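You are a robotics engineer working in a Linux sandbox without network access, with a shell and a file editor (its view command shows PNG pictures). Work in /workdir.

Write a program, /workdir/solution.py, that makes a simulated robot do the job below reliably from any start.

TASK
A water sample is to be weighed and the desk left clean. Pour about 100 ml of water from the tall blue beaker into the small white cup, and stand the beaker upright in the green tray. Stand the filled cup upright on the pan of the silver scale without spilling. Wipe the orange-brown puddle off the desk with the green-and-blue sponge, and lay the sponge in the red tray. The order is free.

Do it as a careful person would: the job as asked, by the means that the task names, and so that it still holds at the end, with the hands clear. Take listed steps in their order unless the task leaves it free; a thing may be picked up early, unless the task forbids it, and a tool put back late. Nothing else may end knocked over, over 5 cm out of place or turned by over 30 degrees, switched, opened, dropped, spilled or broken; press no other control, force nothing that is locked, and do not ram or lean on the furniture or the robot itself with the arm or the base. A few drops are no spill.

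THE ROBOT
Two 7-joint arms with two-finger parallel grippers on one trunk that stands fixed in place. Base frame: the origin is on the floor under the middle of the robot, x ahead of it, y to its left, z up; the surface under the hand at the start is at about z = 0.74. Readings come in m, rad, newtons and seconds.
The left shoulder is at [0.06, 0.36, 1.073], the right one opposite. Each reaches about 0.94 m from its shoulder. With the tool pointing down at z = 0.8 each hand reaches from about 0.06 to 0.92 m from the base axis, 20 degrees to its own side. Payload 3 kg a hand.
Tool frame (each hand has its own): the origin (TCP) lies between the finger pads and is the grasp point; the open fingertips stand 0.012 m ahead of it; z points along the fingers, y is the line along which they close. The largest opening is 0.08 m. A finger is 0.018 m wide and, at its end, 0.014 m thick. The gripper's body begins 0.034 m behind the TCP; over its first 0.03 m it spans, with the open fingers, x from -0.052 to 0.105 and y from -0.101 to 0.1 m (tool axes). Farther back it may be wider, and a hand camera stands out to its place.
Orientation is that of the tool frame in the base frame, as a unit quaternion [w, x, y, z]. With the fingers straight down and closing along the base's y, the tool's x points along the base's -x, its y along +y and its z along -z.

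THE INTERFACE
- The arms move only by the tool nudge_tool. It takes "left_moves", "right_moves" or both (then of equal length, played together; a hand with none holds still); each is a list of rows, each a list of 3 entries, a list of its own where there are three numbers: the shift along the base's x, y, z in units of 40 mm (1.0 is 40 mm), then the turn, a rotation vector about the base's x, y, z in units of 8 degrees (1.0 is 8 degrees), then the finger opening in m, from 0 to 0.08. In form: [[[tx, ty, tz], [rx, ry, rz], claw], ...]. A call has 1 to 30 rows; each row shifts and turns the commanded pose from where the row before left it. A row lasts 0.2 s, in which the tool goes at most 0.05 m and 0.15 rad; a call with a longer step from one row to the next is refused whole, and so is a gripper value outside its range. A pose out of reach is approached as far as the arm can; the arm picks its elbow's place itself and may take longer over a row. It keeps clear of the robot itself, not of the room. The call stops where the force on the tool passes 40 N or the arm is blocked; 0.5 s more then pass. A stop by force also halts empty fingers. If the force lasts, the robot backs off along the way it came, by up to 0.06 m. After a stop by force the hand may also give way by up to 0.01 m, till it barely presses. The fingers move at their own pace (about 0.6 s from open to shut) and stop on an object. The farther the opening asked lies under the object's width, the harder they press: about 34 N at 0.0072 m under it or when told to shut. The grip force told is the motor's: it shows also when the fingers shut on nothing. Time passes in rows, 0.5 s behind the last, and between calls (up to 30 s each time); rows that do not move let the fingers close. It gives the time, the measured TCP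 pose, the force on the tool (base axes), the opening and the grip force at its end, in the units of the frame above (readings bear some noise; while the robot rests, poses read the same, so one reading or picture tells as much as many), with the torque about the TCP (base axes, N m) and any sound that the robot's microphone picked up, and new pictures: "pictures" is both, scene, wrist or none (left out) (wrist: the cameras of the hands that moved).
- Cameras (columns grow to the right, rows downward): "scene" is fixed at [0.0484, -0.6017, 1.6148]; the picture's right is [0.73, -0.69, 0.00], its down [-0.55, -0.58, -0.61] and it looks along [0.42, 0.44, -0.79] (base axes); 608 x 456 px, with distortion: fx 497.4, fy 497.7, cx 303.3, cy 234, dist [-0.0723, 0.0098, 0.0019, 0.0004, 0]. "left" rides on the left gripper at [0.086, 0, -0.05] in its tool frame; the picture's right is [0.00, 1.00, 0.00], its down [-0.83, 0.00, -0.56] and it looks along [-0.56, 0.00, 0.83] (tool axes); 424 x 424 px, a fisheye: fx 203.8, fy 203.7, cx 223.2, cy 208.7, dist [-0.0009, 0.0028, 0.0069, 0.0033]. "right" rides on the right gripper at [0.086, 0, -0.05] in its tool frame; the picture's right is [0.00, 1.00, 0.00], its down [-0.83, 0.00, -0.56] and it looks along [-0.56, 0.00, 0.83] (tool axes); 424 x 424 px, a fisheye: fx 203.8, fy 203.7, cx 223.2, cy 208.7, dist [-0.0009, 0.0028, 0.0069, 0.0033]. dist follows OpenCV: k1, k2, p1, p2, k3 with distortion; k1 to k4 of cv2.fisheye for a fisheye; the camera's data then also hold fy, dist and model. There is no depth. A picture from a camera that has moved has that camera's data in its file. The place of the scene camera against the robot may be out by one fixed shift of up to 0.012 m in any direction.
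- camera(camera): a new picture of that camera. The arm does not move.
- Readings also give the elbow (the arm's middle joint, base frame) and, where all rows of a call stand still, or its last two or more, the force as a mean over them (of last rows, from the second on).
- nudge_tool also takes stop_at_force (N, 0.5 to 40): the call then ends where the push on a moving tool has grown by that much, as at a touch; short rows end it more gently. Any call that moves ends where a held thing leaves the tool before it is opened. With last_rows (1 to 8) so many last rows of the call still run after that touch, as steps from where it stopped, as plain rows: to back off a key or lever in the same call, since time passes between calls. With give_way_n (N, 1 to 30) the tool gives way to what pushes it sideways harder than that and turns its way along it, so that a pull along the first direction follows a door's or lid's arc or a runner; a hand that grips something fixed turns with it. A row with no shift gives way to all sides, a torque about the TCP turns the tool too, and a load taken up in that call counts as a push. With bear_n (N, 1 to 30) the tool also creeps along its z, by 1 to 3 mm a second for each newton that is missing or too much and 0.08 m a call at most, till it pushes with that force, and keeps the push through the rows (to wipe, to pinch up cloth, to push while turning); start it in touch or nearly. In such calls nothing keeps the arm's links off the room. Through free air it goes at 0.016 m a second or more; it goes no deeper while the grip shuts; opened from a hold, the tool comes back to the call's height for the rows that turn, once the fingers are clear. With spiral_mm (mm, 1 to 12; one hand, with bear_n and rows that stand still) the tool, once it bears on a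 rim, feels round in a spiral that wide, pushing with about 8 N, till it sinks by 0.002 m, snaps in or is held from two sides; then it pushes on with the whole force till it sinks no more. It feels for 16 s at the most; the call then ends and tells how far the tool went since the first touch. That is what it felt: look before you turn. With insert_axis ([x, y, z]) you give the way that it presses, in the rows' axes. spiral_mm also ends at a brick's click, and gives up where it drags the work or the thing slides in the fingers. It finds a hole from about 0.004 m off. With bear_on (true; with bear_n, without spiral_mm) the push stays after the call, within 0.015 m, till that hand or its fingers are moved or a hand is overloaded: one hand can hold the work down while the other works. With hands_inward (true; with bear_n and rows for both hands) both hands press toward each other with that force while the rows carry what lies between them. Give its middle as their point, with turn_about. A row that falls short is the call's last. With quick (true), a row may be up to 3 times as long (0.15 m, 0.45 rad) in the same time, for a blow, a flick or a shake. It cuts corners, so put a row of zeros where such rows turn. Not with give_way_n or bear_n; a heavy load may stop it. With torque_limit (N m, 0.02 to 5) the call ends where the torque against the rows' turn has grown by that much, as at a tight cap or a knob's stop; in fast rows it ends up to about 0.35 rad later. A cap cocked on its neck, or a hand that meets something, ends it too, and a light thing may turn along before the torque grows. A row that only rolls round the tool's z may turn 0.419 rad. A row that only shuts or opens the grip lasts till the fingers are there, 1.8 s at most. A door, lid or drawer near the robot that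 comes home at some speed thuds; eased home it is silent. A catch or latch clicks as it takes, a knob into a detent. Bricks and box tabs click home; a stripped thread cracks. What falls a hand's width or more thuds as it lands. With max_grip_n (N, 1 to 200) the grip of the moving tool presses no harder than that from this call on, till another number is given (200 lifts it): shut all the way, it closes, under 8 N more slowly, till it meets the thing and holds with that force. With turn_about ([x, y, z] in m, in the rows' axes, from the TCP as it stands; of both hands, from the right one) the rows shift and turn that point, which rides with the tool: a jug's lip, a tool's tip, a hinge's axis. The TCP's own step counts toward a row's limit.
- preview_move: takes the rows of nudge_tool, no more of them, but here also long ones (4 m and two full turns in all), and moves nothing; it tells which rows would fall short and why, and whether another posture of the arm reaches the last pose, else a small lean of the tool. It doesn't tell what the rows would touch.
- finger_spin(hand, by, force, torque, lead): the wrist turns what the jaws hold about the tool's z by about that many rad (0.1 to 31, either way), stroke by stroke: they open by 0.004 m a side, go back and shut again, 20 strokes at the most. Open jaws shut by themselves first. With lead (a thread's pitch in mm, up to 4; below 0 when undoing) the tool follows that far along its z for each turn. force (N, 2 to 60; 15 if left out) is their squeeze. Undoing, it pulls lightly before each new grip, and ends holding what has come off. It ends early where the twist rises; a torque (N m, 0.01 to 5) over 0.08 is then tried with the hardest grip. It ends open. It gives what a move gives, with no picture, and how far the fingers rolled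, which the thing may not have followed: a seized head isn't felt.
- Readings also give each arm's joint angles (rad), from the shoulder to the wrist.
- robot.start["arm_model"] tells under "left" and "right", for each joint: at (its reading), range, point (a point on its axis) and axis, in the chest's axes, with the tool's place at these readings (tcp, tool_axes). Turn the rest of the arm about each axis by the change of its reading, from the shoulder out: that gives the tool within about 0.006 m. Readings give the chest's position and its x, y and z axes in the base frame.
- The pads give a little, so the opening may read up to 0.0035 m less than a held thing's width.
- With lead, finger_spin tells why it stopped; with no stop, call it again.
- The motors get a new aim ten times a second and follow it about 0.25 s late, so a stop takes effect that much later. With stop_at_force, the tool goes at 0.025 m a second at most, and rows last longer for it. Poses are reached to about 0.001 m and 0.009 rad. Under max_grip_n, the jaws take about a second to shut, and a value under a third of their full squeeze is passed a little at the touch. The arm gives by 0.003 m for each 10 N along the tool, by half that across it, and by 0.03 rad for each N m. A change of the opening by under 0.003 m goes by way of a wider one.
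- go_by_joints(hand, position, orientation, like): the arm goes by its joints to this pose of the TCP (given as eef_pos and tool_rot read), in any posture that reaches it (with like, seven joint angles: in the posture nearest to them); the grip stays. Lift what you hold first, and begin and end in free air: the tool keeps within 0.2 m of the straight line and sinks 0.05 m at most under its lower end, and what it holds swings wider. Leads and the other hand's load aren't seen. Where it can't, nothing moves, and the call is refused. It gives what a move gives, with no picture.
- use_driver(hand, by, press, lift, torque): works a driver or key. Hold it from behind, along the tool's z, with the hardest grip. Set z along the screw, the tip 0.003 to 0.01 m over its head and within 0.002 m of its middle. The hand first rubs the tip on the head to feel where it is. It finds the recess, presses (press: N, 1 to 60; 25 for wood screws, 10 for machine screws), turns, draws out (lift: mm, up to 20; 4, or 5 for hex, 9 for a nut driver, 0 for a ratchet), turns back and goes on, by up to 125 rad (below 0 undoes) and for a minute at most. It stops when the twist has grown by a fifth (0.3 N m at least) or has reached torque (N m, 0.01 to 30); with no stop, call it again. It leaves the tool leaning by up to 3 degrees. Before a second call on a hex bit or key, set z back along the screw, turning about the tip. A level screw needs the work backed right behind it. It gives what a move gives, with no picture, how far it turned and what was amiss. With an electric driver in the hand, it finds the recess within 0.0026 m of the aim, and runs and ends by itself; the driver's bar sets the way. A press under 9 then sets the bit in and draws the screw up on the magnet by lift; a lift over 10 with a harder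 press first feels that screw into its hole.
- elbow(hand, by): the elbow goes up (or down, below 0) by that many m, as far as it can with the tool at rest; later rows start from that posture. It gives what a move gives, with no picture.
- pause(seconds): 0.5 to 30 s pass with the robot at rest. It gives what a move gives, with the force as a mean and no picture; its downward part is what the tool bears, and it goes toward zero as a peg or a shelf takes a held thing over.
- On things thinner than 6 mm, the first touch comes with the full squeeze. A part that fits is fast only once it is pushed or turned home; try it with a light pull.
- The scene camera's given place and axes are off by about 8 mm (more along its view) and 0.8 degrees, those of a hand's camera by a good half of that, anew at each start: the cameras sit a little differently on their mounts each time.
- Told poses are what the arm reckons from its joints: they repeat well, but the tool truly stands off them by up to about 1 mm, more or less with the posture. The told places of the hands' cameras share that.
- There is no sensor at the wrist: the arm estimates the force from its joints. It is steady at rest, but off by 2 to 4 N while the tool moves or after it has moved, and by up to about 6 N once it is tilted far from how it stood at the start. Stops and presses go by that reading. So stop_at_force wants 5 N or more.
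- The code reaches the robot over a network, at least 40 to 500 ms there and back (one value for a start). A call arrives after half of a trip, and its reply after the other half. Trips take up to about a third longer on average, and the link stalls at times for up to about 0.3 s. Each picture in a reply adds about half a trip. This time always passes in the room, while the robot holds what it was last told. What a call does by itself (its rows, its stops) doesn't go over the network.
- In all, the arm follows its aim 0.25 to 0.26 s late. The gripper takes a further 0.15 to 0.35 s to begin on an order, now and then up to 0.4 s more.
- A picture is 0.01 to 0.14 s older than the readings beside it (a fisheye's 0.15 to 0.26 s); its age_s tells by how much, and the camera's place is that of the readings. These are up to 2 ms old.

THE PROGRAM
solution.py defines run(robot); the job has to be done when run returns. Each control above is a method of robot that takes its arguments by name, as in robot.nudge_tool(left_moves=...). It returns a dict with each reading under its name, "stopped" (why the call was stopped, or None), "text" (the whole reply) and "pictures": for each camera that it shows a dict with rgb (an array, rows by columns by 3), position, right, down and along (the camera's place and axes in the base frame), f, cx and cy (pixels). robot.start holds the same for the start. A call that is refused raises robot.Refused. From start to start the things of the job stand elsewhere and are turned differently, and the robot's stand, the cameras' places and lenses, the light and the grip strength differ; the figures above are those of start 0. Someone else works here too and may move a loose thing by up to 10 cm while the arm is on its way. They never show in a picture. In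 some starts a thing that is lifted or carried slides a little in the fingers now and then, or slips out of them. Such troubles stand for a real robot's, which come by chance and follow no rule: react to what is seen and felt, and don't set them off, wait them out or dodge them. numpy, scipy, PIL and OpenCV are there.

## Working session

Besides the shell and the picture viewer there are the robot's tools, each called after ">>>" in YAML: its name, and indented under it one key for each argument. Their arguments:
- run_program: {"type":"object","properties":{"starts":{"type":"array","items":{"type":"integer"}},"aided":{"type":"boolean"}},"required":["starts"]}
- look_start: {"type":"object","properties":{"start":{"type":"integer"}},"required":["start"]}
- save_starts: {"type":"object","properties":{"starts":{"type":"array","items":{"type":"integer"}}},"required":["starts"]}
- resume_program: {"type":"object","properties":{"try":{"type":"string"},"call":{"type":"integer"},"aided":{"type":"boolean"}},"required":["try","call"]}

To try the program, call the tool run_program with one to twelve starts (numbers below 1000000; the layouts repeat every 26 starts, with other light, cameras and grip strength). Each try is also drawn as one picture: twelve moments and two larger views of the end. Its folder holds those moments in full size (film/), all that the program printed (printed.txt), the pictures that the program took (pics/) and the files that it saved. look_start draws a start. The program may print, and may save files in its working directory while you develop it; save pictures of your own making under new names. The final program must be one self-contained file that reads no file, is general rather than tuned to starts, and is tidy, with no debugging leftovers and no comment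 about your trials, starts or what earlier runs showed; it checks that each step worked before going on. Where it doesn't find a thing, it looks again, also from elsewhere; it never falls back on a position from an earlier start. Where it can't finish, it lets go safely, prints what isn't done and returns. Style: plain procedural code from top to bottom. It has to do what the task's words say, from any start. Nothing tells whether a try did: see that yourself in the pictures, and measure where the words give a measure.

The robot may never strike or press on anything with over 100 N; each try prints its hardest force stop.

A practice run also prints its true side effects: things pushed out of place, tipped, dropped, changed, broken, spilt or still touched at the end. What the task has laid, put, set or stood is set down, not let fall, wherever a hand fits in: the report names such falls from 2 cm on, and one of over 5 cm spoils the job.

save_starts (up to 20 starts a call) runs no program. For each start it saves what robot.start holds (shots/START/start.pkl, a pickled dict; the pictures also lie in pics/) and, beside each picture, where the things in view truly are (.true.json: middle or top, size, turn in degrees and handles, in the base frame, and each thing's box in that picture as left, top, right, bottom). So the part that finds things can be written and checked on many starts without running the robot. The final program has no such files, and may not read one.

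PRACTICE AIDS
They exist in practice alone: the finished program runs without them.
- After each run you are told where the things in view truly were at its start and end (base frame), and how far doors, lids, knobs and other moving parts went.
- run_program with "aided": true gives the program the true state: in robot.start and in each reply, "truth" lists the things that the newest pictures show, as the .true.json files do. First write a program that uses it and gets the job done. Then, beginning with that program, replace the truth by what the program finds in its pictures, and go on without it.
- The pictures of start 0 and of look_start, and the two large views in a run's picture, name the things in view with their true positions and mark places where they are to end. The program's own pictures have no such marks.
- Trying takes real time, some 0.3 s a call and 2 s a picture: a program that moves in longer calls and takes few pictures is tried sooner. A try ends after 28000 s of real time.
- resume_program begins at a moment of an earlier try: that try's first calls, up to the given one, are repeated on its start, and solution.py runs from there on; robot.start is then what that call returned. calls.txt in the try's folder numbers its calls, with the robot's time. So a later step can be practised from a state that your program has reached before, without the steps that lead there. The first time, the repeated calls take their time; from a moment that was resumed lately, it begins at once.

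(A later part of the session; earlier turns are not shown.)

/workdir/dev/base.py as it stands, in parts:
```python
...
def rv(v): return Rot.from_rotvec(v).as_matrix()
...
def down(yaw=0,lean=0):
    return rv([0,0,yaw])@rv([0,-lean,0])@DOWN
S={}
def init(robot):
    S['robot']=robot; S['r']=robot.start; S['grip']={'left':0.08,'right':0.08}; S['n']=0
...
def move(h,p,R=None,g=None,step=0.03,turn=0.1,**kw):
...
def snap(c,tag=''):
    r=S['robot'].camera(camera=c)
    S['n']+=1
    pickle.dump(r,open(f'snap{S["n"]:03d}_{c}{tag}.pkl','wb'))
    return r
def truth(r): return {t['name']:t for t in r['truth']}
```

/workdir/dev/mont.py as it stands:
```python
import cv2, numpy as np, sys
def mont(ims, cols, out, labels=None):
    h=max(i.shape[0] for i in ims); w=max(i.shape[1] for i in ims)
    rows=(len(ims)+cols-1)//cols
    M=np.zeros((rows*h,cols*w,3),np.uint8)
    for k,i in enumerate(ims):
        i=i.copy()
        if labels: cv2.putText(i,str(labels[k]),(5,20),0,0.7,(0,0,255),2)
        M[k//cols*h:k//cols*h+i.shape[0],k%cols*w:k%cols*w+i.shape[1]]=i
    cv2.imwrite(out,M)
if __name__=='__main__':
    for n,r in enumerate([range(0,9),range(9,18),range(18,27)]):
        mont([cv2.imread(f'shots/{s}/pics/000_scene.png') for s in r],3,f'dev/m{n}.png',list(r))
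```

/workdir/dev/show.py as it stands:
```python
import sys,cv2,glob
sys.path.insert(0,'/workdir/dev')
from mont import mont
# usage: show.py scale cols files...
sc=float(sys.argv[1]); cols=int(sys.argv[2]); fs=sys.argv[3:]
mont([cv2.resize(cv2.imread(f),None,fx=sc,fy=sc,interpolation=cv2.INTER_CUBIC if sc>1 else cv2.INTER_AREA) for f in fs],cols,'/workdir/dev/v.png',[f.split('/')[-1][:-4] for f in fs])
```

View /workdir/dev/v.png

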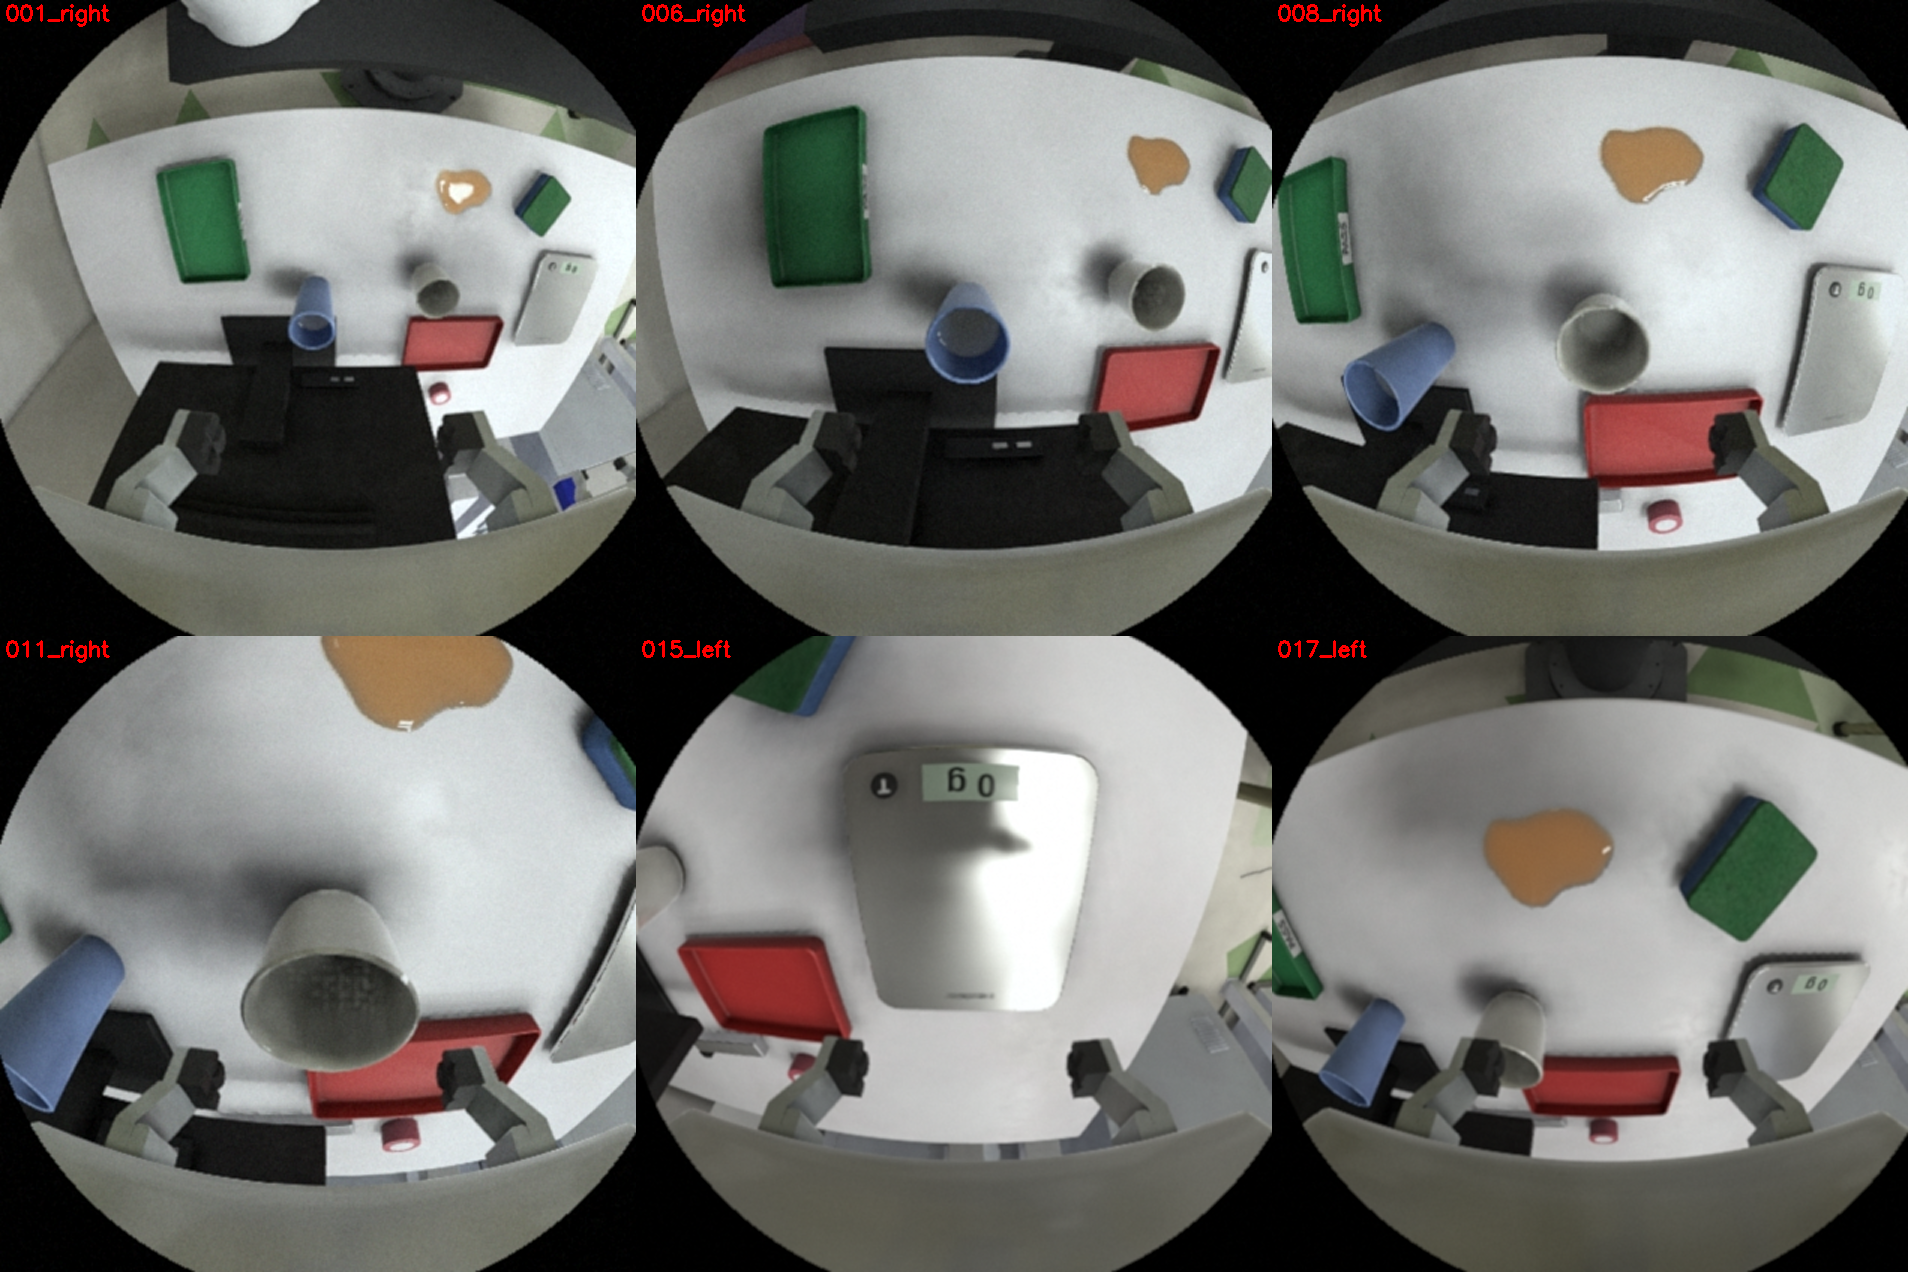

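```bash
cd /workdir; cat > dev/cam.py <<'E'
import numpy as np, cv2, json, pickle
def load(png):
    d=json.load(open(png[:-4]+'.json'))
    for k in ['position','right','down','along','dist']: d[k]=np.array(d[k])
    d['rgb']=cv2.imread(png)[:,:,::-1].copy()
    return d
def axes(c): return np.array([c['right'],c['down'],c['along']])
def project(c,P):
    P=np.asarray(P,float); X=(P-c['position'])@axes(c).T
    k=c['dist']
    if c['model']=='fisheye':
        r=np.hypot(X[...,0],X[...,1])+1e-12; t=np.arctan2(r,X[...,2]); t2=t*t
        s=t*(1+t2*(k[0]+t2*(k[1]+t2*(k[2]+t2*k[3]))))/r
        x,y=X[...,0]*s,X[...,1]*s
    else:
        a,b=X[...,0]/X[...,2],X[...,1]/X[...,2]; r2=a*a+b*b
        s=1+r2*(k[0]+r2*(k[1]+r2*k[4]))
        x=a*s+2*k[2]*a*b+k[3]*(r2+2*a*a); y=b*s+k[2]*(r2+2*b*b)+2*k[3]*a*b
    return np.stack([c['f']*x+c['cx'],c['fy']*y+c['cy']],-1)
def rays(c,uv):
    uv=np.asarray(uv,float); x=(uv[...,0]-c['cx'])/c['f']; y=(uv[...,1]-c['cy'])/c['fy']; k=c['dist']
    if c['model']=='fisheye':
        d=np.hypot(x,y)+1e-12; t=d.copy()
        for _ in range(8):
            t2=t*t; t=d/(1+t2*(k[0]+t2*(k[1]+t2*(k[2]+t2*k[3]))))
        v=np.stack([x/d*np.sin(t),y/d*np.sin(t),np.cos(t)],-1)
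    else:
        a,b=x.copy(),y.copy()
        for _ in range(8):
            r2=a*a+b*b; s=1+r2*(k[0]+r2*(k[1]+r2*k[4]))
            a,b=(x-2*k[2]*a*b-k[3]*(r2+2*a*a))/s,(y-k[2]*(r2+2*b*b)-2*k[3]*a*b)/s
        v=np.stack([a,b,np.ones_like(a)],-1); v/=np.linalg.norm(v,axis=-1,keepdims=True)
    return v@axes(c)
def hit(c,uv,z):
    v=rays(c,uv); return c['position']+v*((z-c['position'][2])/v[...,2])[...,None]
def circle(c,r,z,n=72):
    a=np.linspace(0,2*np.pi,n,endpoint=False); return np.stack([c[0]+r*np.cos(a),c[1]+r*np.sin(a),np.full(n,z)],-1)
def crop(c,P,half,sc,curves=()):
    u=project(c,P); x0,y0=int(u[0]-half),int(u[1]-half)
    M=np.array([[sc,0,-x0*sc+ (sc-1)/2],[0,sc,-y0*sc+(sc-1)/2]],float)
    im=cv2.warpAffine(c['rgb'][:,:,::-1],M,(int(2*half*sc),int(2*half*sc)),flags=cv2.INTER_CUBIC)
    for cu in curves:
        for q in project(c,cu)@M[:,:2].T+M[:,2]:
            cv2.circle(im,(int(round(q[0])),int(round(q[1]))),1,(0,0,255),-1)
    return im
E
cat > dev/t.py <<'E'
from cam import *; from mont import mont
P='../runs/003_start0/pics/'
b=[0.531,-0.28]; c=[0.503,-0.09]
ims=[]
for f,h in [('006_right',45),('008_right',55),('011_right',75)]:
    C=load(P+f+'.png'); ims.append(crop(C,[*b,0.81],h,300/h,[circle(b,0.0325,0.86,36),circle(b,0.025,0.74,36)]))
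for f,h in [('006_right',35),('008_right',45),('011_right',75)]:
    C=load(P+f+'.png'); ims.append(crop(C,[*c,0.79],h,300/h,[circle(c,0.0355,0.818,36),circle(c,0.027,0.74,36)]))
mont(ims,3,'v.png')
E
cd dev; python3 t.py
```

```text
(no output)
```

View /workdir/dev/v.png

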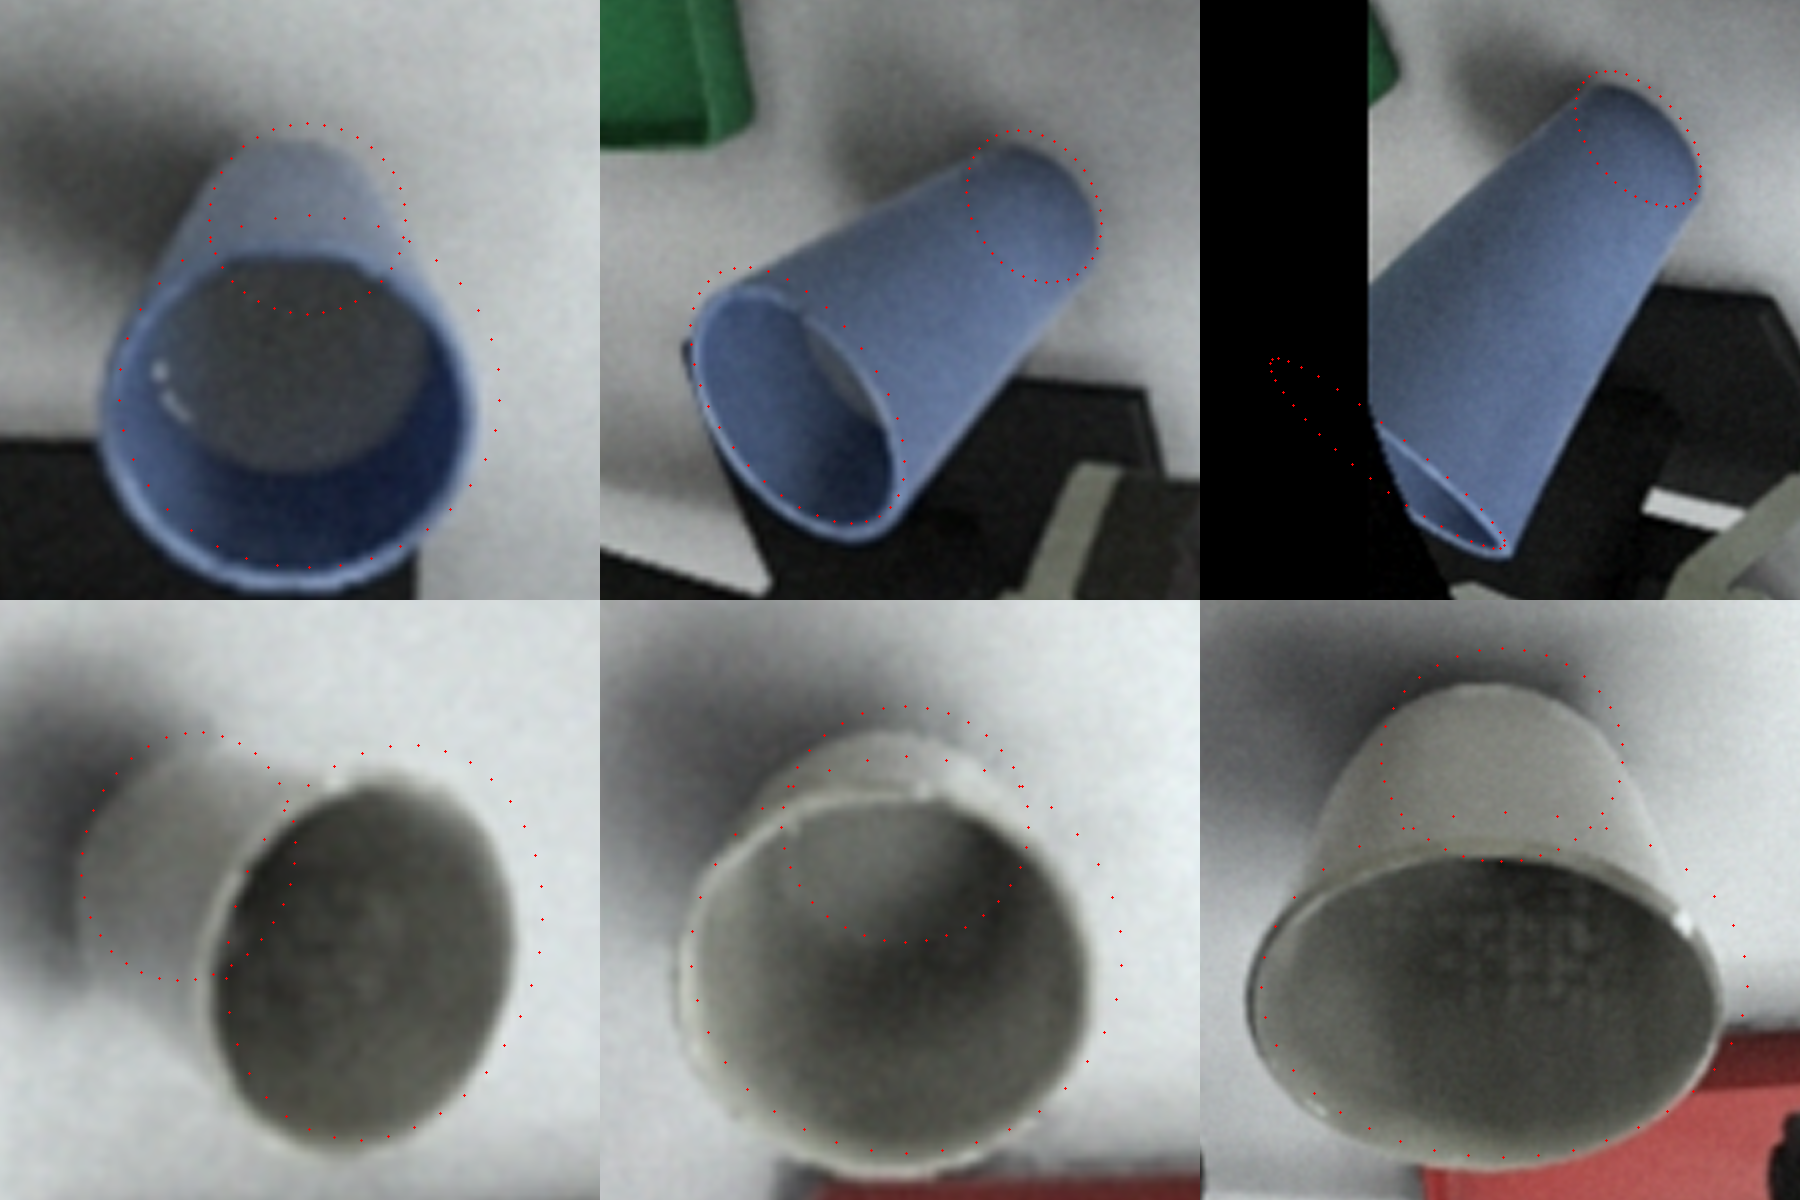

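```bash
cd /workdir; cat > dev/e2.py <<'E'
def grip(h,g,**kw):
    S['grip'][h]=g
    S['r']=S['robot'].nudge_tool(**{h+'_moves':[[[0,0,0],[0,0,0],g]]*3},**kw)
    print('grip',h,S['r'][h+'_gripper_width'],S['r'][h+'_gripper_force'],S['r'][h+'_force'],S['r']['stopped'])
def Rz(a): return rv([0,0,a])
def Ry(a): return rv([0,a,0])
def tb(r,n='blue beaker'):
    t=truth(r).get(n); print('   ',n,t and (t['centre'],t.get('tilt'),t.get('yaw')), [k for k in (t or {}) if k not in('name','centre','size','yaw','tilt','foot_top_z')])
def run(robot):
    init(robot)
    T=truth(robot.start)
    b=np.array(T['blue beaker']['centre']); c=np.array(T['small white cup']['centre']); s=np.array(T['kitchen scale pan']['top'])
    move('right',[0.36,-0.3,1.15],down())
    move('left',[0.40,0.3,1.1],down())
    move('right',[0.40,-0.3,1.05],down(np.pi/2))
    move('right',[0.42,-0.3,1.0],down(np.pi*0.99))
    lean=np.radians(32)
    G=Ry(-lean)@down(np.pi)   # beaker frame -> tool
    depth=0.017; short=0.002
    tcp=np.array([b[0]-short,b[1],0.86-depth])
    move('right',tcp+[-0.03,0,0.08],G); snap('right')
    move('right',tcp+[0,0,0.04],G); snap('right')
    move('right',tcp,G,step=0.008); tb(snap('right'))
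    grip('right',0.0); tb(snap('right'))
    move('right',tcp+[0,0,0.06],G,step=0.008); tb(snap('right'))
    lip_in=np.array([0.032+short,0,depth])
    psi=-np.pi/2
    def at(th,H,back=0.012):
        B=Rz(psi)@Ry(th); lip=np.array([c[0],c[1],0.818+H])+Rz(psi)@[-back,0,0]
        return lip-B@lip_in,B@G
    move('right',[0.45,-0.2,0.98],Rz(psi)@G,step=0.015,turn=0.06)
    move('right',*at(0,0.14),step=0.015); tb(snap('right'))
    for th,H in [(20,0.09),(35,0.06),(45,0.04),(50,0.035),(55,0.03),(60,0.025),(65,0.022),(70,0.02)]:
        move('right',*at(np.radians(th),H),step=0.008,turn=0.03)
        print('theta',th); tb(snap('right',f'_{th}'))
        if th in (55,70): snap('scene')
    robot.pause(seconds=2); tb(snap('right'))
    move('right',*at(np.radians(45),0.04),step=0.008,turn=0.06); tb(snap('right'))
    move('right',*at(np.radians(20),0.09),step=0.015,turn=0.06); tb(snap('right'))
    move('right',*at(0,0.14),step=0.015,turn=0.06); tb(snap('right'))
    g=np.array(T['green pass tray']['centre'])
    move('right',[g[0],g[1],0.95],Rz(psi)@G,step=0.015); tb(snap('right'))
    move('right',[g[0],g[1],0.865],step=0.01)
    move('right',[g[0],g[1],0.835],step=0.003,stop_at_force=6); tb(snap('right'))
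    grip('right',0.08); tb(snap('right'))
    move('right',[g[0],g[1],1.0],step=0.015); tb(snap('right'))
    # cup
    move('left',[c[0]-0.02,c[1],0.98],down(0,-0.3)); snap('left')
    move('left',[c[0],c[1],0.86],down(0)); snap('left')
    move('left',[c[0],c[1],0.80],step=0.006); tb(snap('left'),'small white cup')
    grip('left',0.0); tb(snap('left'),'small white cup')
    move('left',[c[0],c[1],0.86],step=0.008); tb(snap('left'),'small white cup')
    move('left',[s[0],s[1],0.86],step=0.015)
    move('left',[s[0],s[1],0.826],step=0.008)
    move('left',[s[0],s[1],0.80],step=0.003,stop_at_force=6); tb(snap('left'),'small white cup')
    grip('left',0.08)
    move('left',[s[0],s[1],0.90],step=0.01); tb(snap('left'),'small white cup')
    snap('scene')
E
cat dev/base.py dev/e2.py > solution.py
```

```text
(no output)
```

>>> run_program:
  starts: [0]
  aided: true

```text
start 0: the program ran to its end; ended at 126 s after 70 calls; force stops 0; side effects: spilled 6 ml or g; sponge was laid on the spill, not wiped over it; something was spilt; picture: runs/004_start0/film.png
truly, at the start (base frame, m): blue beaker middle [0.531, -0.28, 0.8], turned 72.0 degrees; small white cup middle [0.503, -0.09, 0.779], turned 159.0 degrees; green pass tray middle [0.402, -0.456, 0.752], turned -179.0 degrees; kitchen scale pan top [0.568, 0.219, 0.758], turned -90.0 degrees; sponge middle [0.351, 0.105, 0.756]; red rework tray middle [0.65, -0.011, 0.752], turned 90.0 degrees; small monitor middle [0.659, -0.355, 0.932], turned 90.0 degrees; kitchen scale middle [0.55, 0.219, 0.749], turned -90.0 degrees; kitchen scale tare button middle [0.464, 0.164, 0.759], slid to -0.0 (shut 0.0, open 0.002); wire spool middle [0.798, -0.005, 0.755], turned 90.0 degrees
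truly, at the end (base frame, m): blue beaker middle [0.402, -0.457, 0.804], turned -18.0 degrees; small white cup middle [0.569, 0.219, 0.797], turned 159.0 degrees; green pass tray middle [0.402, -0.456, 0.752], turned -179.0 degrees; kitchen scale pan top [0.568, 0.219, 0.758], turned -90.0 degrees; sponge middle [0.351, 0.105, 0.756]; red rework tray middle [0.65, -0.011, 0.752], turned 90.0 degrees; kitchen scale middle [0.55, 0.219, 0.749], turned -90.0 degrees; kitchen scale tare button middle [0.464, 0.164, 0.759], slid to -0.0 (shut 0.0, open 0.002); small monitor middle [0.659, -0.355, 0.932], turned 90.0 degrees; wire spool middle [0.798, -0.005, 0.755], turned 90.0 degrees
truly, parts that move: kitchen scale tare button slides from 0 (shut) to 2 (open) mm: -0 at the start, -0 to -0 on the way, -0 at the end
], 1, -18.0) []
right err [-1.3  0.5 -0.8] [-0.28  0.08 -0.02] q [0.415, -0.412, -0.504, 2.813, -0.997, 0.956, -0.913] F [0.0, 0.0, -2.5] w 0.0636
    blue beaker ([0.401, -0.457, 0.907], 1, -18.0) []
right err [ 0.1 -0.5 -0.1] [ 0.18 -0.02 -0.08] q [0.396, -0.087, -0.546, 2.803, -1.14, 0.67, -0.709] F [-0.7, 0.9, -2.4] w 0.0636
STOPPED stopped in row 8 (right hand): the force on the tool changed by as much as was asked; the commanded pose now lies on the row's line, as far along as the tool got
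right err [ 0.2  0.4 11.6] [0. 0. 0.] q [0.393, -0.009, -0.546, 2.791, -1.173, 0.611, -0.653] F [0.2, -0.6, -3.5] w 0.0636
    blue beaker ([0.402, -0.457, 0.804], 0, -18.0) []
grip right 0.0794 0.1 [-0.9, -0.1, -3.4] None
    blue beaker ([0.402, -0.457, 0.804], 0, -18.0) []
right err [-0.1  0.5 -0.7] [ 0.1  -0.06  0.1 ] q [0.389, -0.539, -0.433, 2.779, -0.908, 1.093, -1.021] F [-2.3, -0.7, -1.6] w 0.0794
    blue beaker ([0.402, -0.457, 0.804], 0, -18.0) []
left err [-0.7 -0.5  0.5] [ 0.21 -0.05 -0.15] q [0.499, 0.438, 0.302, 1.696, 0.087, 1.243, 0.749] F [0.7, 0.7, -0.5] w 0.0801
left err [-0.2  0.3 -0.1] [-0.11  0.11  0.  ] q [0.607, 0.536, 0.195, 1.904, -0.15, 0.716, 0.89] F [-0.4, -1.0, 0.3] w 0.0801
left err [-0.5 -0.3 -0.2] [ 0.11 -0.   -0.  ] q [0.628, 0.658, 0.169, 1.883, -0.178, 0.616, 0.908] F [0.9, 0.6, -0.9] w 0.0801
    small white cup ([0.503, -0.09, 0.779], 0, 159.0) []
grip left 0.0691 33.5 [0.9, 0.9, -0.4] None
    small white cup ([0.503, -0.09, 0.779], 0, 159.0) []
left err [-0.1  0.  -0.4] [-0.    0.11 -0.  ] q [0.611, 0.538, 0.192, 1.902, -0.147, 0.716, 0.887] F [0.6, 0.3, -2.3] w 0.0691
    small white cup ([0.503, -0.09, 0.839], 0, 159.0) []
left err [ 0.5 -1.3  0.5] [ 0.   -0.11  0.  ] q [0.173, 0.291, 0.096, 2.302, -0.047, 0.548, 0.304] F [0.1, 0.1, -1.4] w 0.0691
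left err [ 0.8  0.2 -0.5] [0. 0. 0.] q [0.178, 0.374, 0.086, 2.297, -0.063, 0.473, 0.314] F [0.6, -0.6, -2.1] w 0.0691
STOPPED stopped in row 5 (left hand): the force on the tool changed by as much as was asked; the commanded pose now lies on the row's line, as far along as the tool got
left err [ 1.   0.5 18. ] [0. 0. 0.] q [0.18, 0.393, 0.082, 2.293, -0.066, 0.456, 0.314] F [0.1, -0.1, 0.3] w 0.0691
    small white cup ([0.569, 0.219, 0.797], 0, 159.0) []
grip left 0.0801 0.1 [0.4, 0.2, 0.5] None
left err [-0.7 -0.2 -0.2] [-0.11  0.    0.  ] q [0.168, 0.201, 0.103, 2.306, -0.03, 0.635, 0.291] F [1.1, 0.9, -1.5] w 0.0801
    small white cup ([0.569, 0.219, 0.797], 0, 159.0) []
```

```bash
cd /workdir; sed -n 1,62p runs/004_start0/printed.txt | cut -c1-150; ls runs/004_start0/pics/*.png | xargs -n1 basename | tr '\n' ' '
```

```text
right err [ 0.1 -0.3 -0.3] [0.11 0.   0.  ] q [0.108, -0.824, 0.065, 2.583, 0.051, 1.381, 0.145] F [-0.2, 0.4, -2.2] w 0.0801
left err [-0.5  0.   1. ] [-0.23 -0.11  0.11] q [0.213, -0.67, -0.035, 2.616, -0.021, 1.192, 0.195] F [0.9, 0.1, 0.0] w 0.0801
right err [-0.3  0.   0.7] [-0.16  0.    0.4 ] q [0.471, -0.644, -0.283, 2.71, -0.194, 1.065, -1.239] F [0.3, 1.2, -1.9] w 0.0801
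right err [ 1.   0.  -0.1] [-0.22  0.46 -0.03] q [0.787, -0.56, -0.635, 2.719, -0.403, 0.937, -2.632] F [0.1, 0.1, -2.4] w 0.0801
right err [-0.2  0.1  0.4] [ 0.28 -0.27 -0.16] q [0.356, -0.031, -0.372, 2.606, -1.861, -0.002, -1.295] F [-0.1, 0.2, -2.1] w 0.0801
right err [-0.1 -0.3 -0.2] [ 0.02 -0.05  0.36] q [0.281, 0.182, -0.243, 2.389, -2.334, -0.026, -0.754] F [-0.5, 0.3, -0.5] w 0.0801
right err [ 0.3  0.  -0.8] [ 0.03  0.06 -0.11] q [0.129, 0.283, -0.047, 2.353, -2.531, 0.058, -0.529] F [0.3, -1.4, -1.6] w 0.0801
    blue beaker ([0.531, -0.28, 0.8], 0, 72.0) []
grip right 0.0638 34.2 [0.4, -1.6, -1.6] None
    blue beaker ([0.531, -0.28, 0.8], 0, 72.0) []
right err [ 0.2 -0.2  0. ] [ 0.03  0.06 -0.11] q [0.412, 0.12, -0.412, 2.454, -2.044, -0.045, -1.066] F [-0.1, -1.5, -4.2] w 0.0638
    blue beaker ([0.531, -0.28, 0.861], 0, 72.0) []
right err [0.2 1.2 1.4] [ 0.23 -0.03  0.18] q [0.717, -0.077, -0.143, 2.398, -0.51, 1.192, -0.717] F [-0.9, -0.4, -3.0] w 0.0638
right err [ 0.9  0.1 -0.3] [ 0.23  0.03 -0.18] q [0.876, 0.365, -0.14, 1.913, -0.367, 1.279, -0.651] F [-0.3, -0.3, -2.9] w 0.0638
    blue beaker ([0.504, -0.045, 0.899], 0, -18.0) []
right err [-1.2 -1.  -0.4] [-0.1  -0.08  0.01] q [0.764, 0.29, -0.101, 2.129, -0.18, 0.862, -0.778] F [-0.3, 0.2, -2.6] w 0.0638
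theta 20
    blue beaker ([0.502, -0.028, 0.863], 20, -17.0) []
right err [ 0.6 -0.   0.5] [-0.16  0.08  0.  ] q [0.642, 0.274, -0.024, 2.253, 0.084, 0.59, -1.019] F [-0.1, -0.5, -3.3] w 0.0638
theta 35
    blue beaker ([0.503, -0.017, 0.849], 35, -15.0) []
right err [-0.3  0.  -0.2] [-0.17  0.31  0.12] q [0.511, 0.286, 0.098, 2.313, 0.372, 0.447, -1.299] F [0.3, 1.1, -3.7] w 0.0638
theta 45
    blue beaker ([0.503, -0.012, 0.839], 45, -13.0) []
right err [ 0.3  0.8 -0. ] [ 0.06 -0.28 -0.29] q [0.428, 0.29, 0.183, 2.334, 0.553, 0.393, -1.468] F [-0.2, 0.3, -3.5] w 0.0638
theta 50
    blue beaker ([0.503, -0.01, 0.84], 50, -12.0) []
right err [-0.6 -0.2 -0.1] [-0.08  0.01  0.33] q [0.337, 0.295, 0.269, 2.34, 0.735, 0.382, -1.66] F [-0.7, 0.3, -3.4] w 0.0638
theta 55
    blue beaker ([0.502, -0.011, 0.84], 55, -10.0) []
right err [ 0.4 -0.3 -0.6] [ 0.33  0.02 -0.08] q [0.246, 0.311, 0.351, 2.337, 0.941, 0.384, -1.866] F [0.5, 0.6, -3.4] w 0.0638
theta 60
    blue beaker ([0.503, -0.01, 0.842], 60, -9.0) []
right err [0.2 0.2 0.4] [-0.13 -0.16 -0.05] q [0.18, 0.316, 0.401, 2.334, 1.093, 0.408, -2.025] F [1.0, 0.5, -3.1] w 0.0636
theta 65
    blue beaker ([0.503, -0.01, 0.845], 65, -8.0) []
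right err [ 0.   0.1 -0. ] [ 0.23  0.13 -0.13] q [0.159, 0.318, 0.393, 2.328, 1.248, 0.476, -2.185] F [0.9, 0.2, -1.9] w 0.0636
theta 70
    blue beaker ([0.503, -0.011, 0.848], 70, -6.0) []
    blue beaker ([0.503, -0.011, 0.848], 70, -6.0) []
right err [ 0.  -1.2 -0. ] [-0.09  0.21  0.27] q [0.511, 0.284, 0.096, 2.316, 0.38, 0.447, -1.309] F [-0.7, -0.4, -3.1] w 0.0636
    blue beaker ([0.502, -0.014, 0.839], 45, -12.0) []
right err [-0.3  0.6  0.2] [ 0.07 -0.25 -0.06] q [0.754, 0.291, -0.089, 2.128, -0.185, 0.86, -0.773] F [-0.2, 0.3, -3.1] w 0.0636
    blue beaker ([0.503, -0.026, 0.863], 20, -17.0) []
right err [0.  0.3 0. ] [-0.34 -0.02 -0.08] q [0.855, 0.368, -0.113, 1.908, -0.38, 1.292, -0.642] F [-0.3, -0.4, -3.0] w 0.0636
    blue beaker ([0.503, -0.045, 0.899], 1, -18.0) []
right err [-1.3  0.5 -0.8] [-0.28  0.08 -0.02] q [0.415, -0.412, -0.504, 2.813, -0.997, 0.956, -0.913] F [0.0, 0.0, -2.5] w 0.0636
    blue beaker ([0.401, -0.457, 0.907], 1, -18.0) []
right err [ 0.1 -0.5 -0.1] [ 0.18 -0.02 -0.08] q [0.396, -0.087, -0.546, 2.803, -1.14, 0.67, -0.709] F [-0.7, 0.9, -2.4] w 0.0636
STOPPED stopped in row 8 (right hand): the force on the tool changed by as much as was asked; the commanded pose now lies on the row's line, as far al
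right err [ 0.2  0.4 11.6] [0. 0. 0.] q [0.393, -0.009, -0.546, 2.791, -1.173, 0.611, -0.653] F [0.2, -0.6, -3.5] w 0.0636
    blue beaker ([0.402, -0.457, 0.804], 0, -18.0) []
grip right 0.0794 0.1 [-0.9, -0.1, -3.4] None
    blue beaker ([0.402, -0.457, 0.804], 0, -18.0) []
right err [-0.1  0.5 -0.7] [ 0.1  -0.06  0.1 ] q [0.389, -0.539, -0.433, 2.779, -0.908, 1.093, -1.021] F [-2.3, -0.7, -1.6] w 0.0794
    blue beaker ([0.402, -0.457, 0.804], 0, -18.0) []
left err [-0.7 -0.5  0.5] [ 0.21 -0.05 -0.15] q [0.499, 0.438, 0.302, 1.696, 0.087, 1.243, 0.749] F [0.7, 0.7, -0.5] w 0.0801
left err [-0.2  0.3 -0.1] [-0.11  0.11  0.  ] q [0.607, 0.536, 0.195, 1.904, -0.15, 0.716, 0.89] F [-0.4, -1.0, 0.3] w 0.0801
left err [-0.5 -0.3 -0.2] [ 0.11 -0.   -0.  ] q [0.628, 0.658, 0.169, 1.883, -0.178, 0.616, 0.908] F [0.9, 0.6, -0.9] w 0.0801
    small white cup ([0.503, -0.09, 0.779], 0, 159.0) []
grip left 0.0691 33.5 [0.9, 0.9, -0.4] None
    small white cup ([0.503, -0.09, 0.779], 0, 159.0) []
000_left.png 000_right.png 000_scene.png 008_right.png 010_right.png 012_right.png 015_right.png 018_right.png 022_right.png 025_right.png 027_right.png 030_right.png 032_right.png 034_right.png 036_scene.png 038_right.png 040_right.png 043_right.png 044_scene.png 046_right.png 049_right.png 051_right.png 054_right.png 057_right.png 061_right.png 063_right.png 066_right.png 068_left.png 071_left.png 073_left.png 076_left.png 078_left.png 083_left.png 087_left.png 088_scene.png 
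```

```bash
cd /workdir; P=runs/004_start0/pics; python3 dev/show.py 1.1 4 $P/{008,010,015,022,027,030,032,034,038,040,046,049}_right.png
```

```text
(no output)
```

View /workdir/dev/v.png

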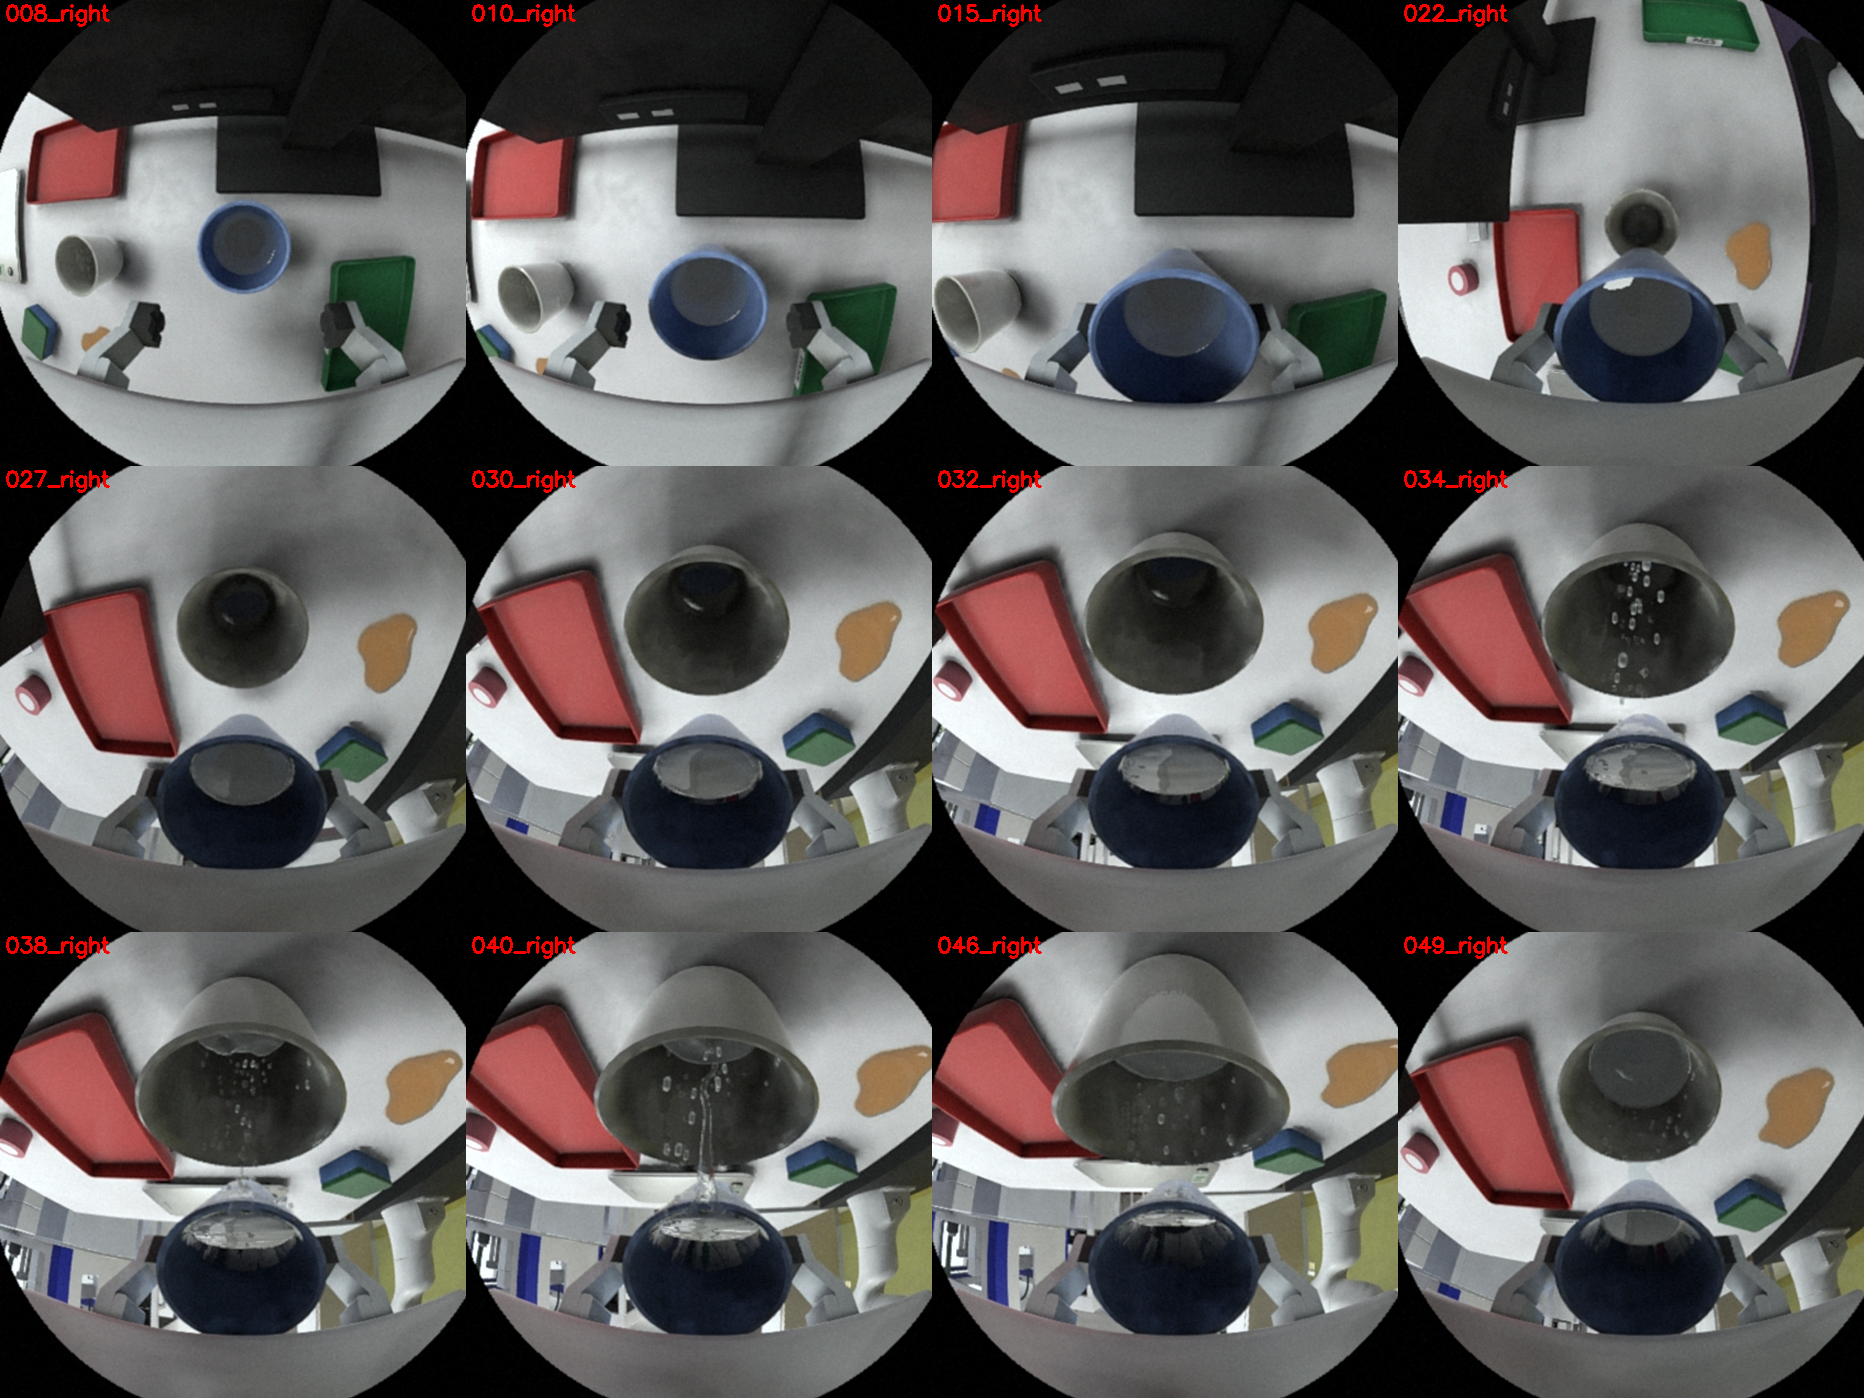

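```bash
cd /workdir/dev; cat > t.py <<'E'
from cam import *; from mont import mont
P='../runs/004_start0/pics/'
c=[0.503,-0.09]
ims=[]
for f,h,p in [('036_scene',75,[0.5,-0.05,0.82]),('044_scene',75,[0.5,-0.05,0.82]),('068_left',100,[0.5,-0.07,0.76]),('057_right',100,[0.41,-0.44,0.85]),('083_left',150,[0.53,0.22,0.78]),('087_left',120,[0.53,0.22,0.78])]:
    C=load(P+f+'.png'); ims.append(crop(C,p,h,300/h))
mont(ims,3,'v.png')
E
python3 t.py
```

```text
(no output)
```

View /workdir/dev/v.png

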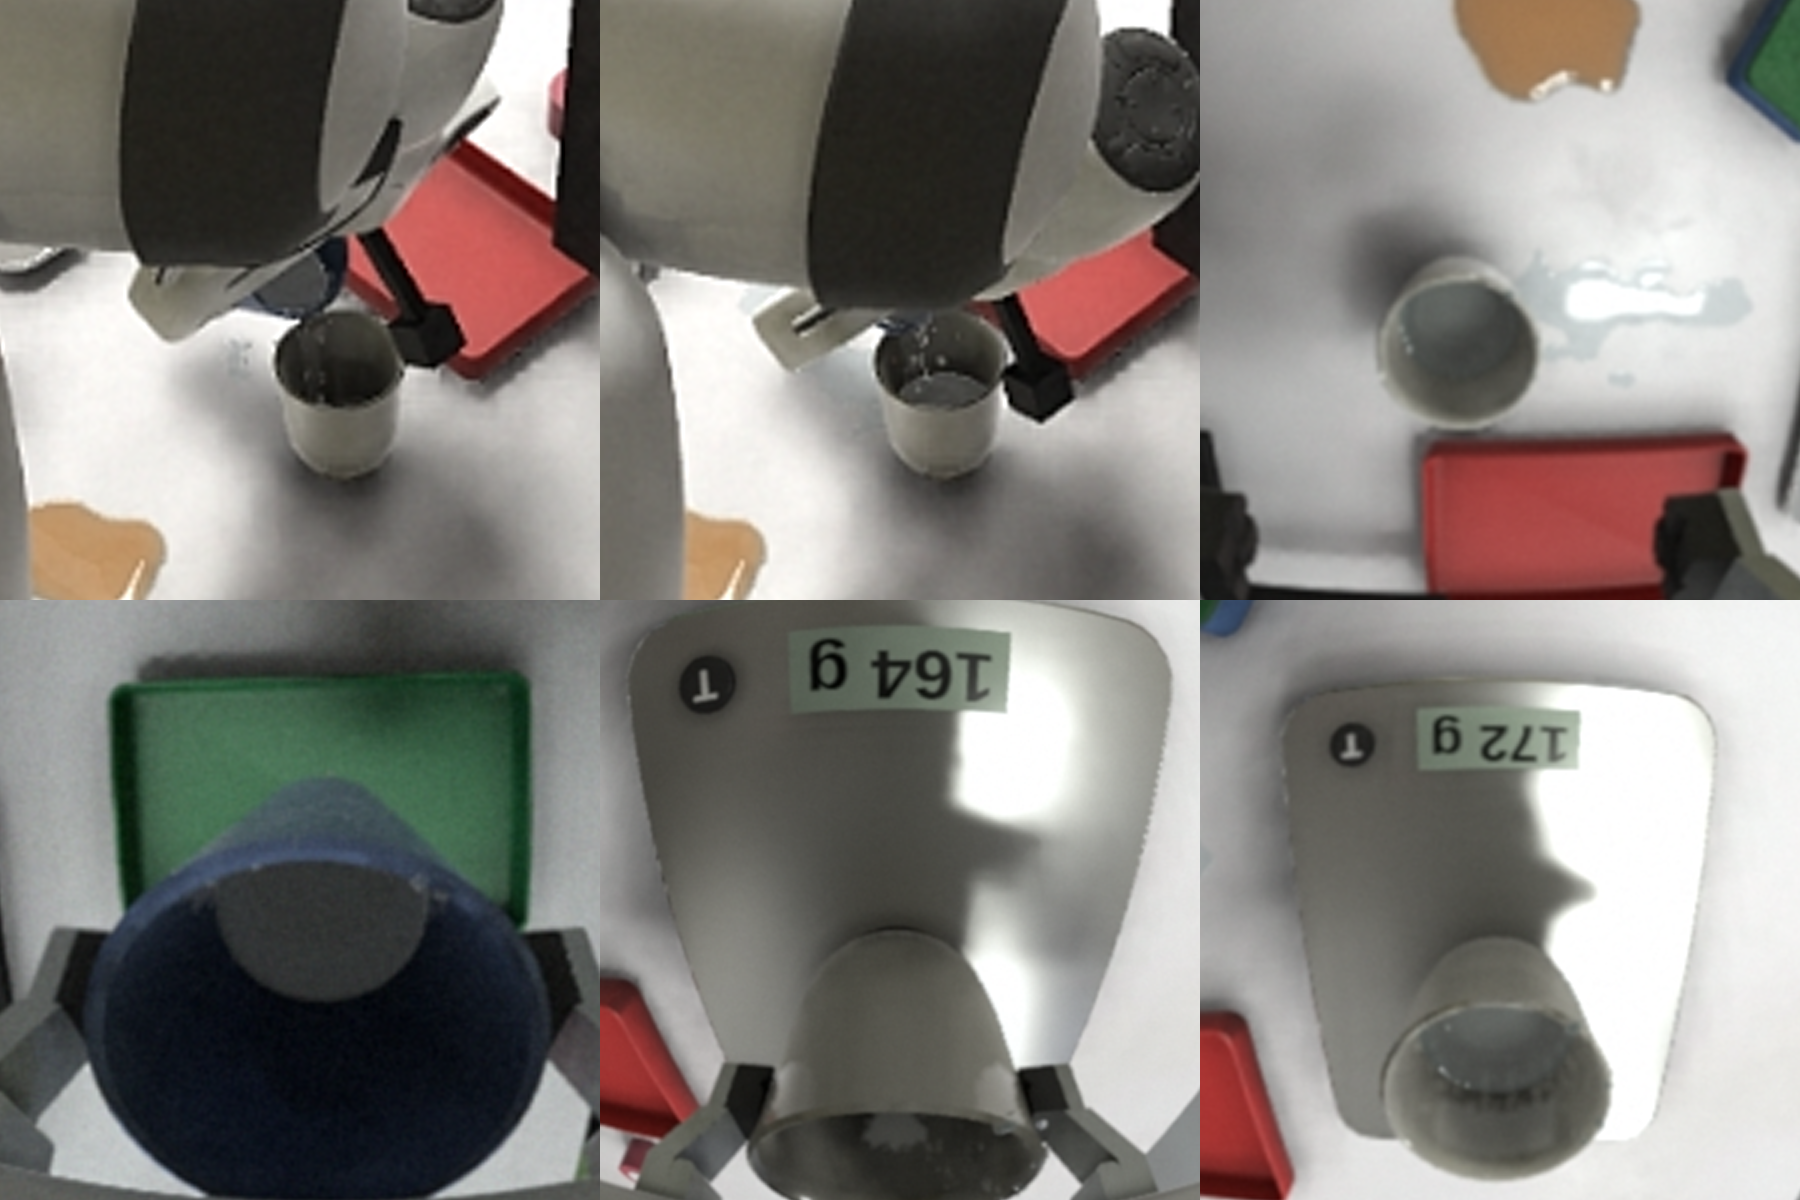

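>>> save_starts:
  starts: [52,78,104,130,156,182,208,234,260,286]

```text
shots/52: start.pkl, pics/000_scene.true.json, pics/000_right.true.json, pics/000_left.true.json
shots/78: start.pkl, pics/000_scene.true.json, pics/000_right.true.json, pics/000_left.true.json
shots/104: start.pkl, pics/000_scene.true.json, pics/000_right.true.json, pics/000_left.true.json
shots/130: start.pkl, pics/000_scene.true.json, pics/000_right.true.json, pics/000_left.true.json
shots/156: start.pkl, pics/000_scene.true.json, pics/000_right.true.json, pics/000_left.true.json
shots/182: start.pkl, pics/000_scene.true.json, pics/000_right.true.json, pics/000_left.true.json
shots/208: start.pkl, pics/000_scene.true.json, pics/000_right.true.json, pics/000_left.true.json
shots/234: start.pkl, pics/000_scene.true.json, pics/000_right.true.json, pics/000_left.true.json
shots/260: start.pkl, pics/000_scene.true.json, pics/000_right.true.json, pics/000_left.true.json
shots/286: start.pkl, pics/000_scene.true.json, pics/000_right.true.json, pics/000_left.true.json
```

```bash
cd /workdir; python3 -c "
import pickle
print({round(pickle.load(open(f'shots/{s}/start.pkl','rb'))['left_eef_pos'][0],4):s for s in range(0,287,26)})"
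```

```text
{0.6288: 0, 0.5994: 26, 0.5743: 52, 0.5758: 78, 0.6532: 104, 0.6414: 130, 0.6676: 156, 0.6278: 182, 0.628: 208, 0.6386: 234, 0.3323: 260, 0.6229: 286}
```

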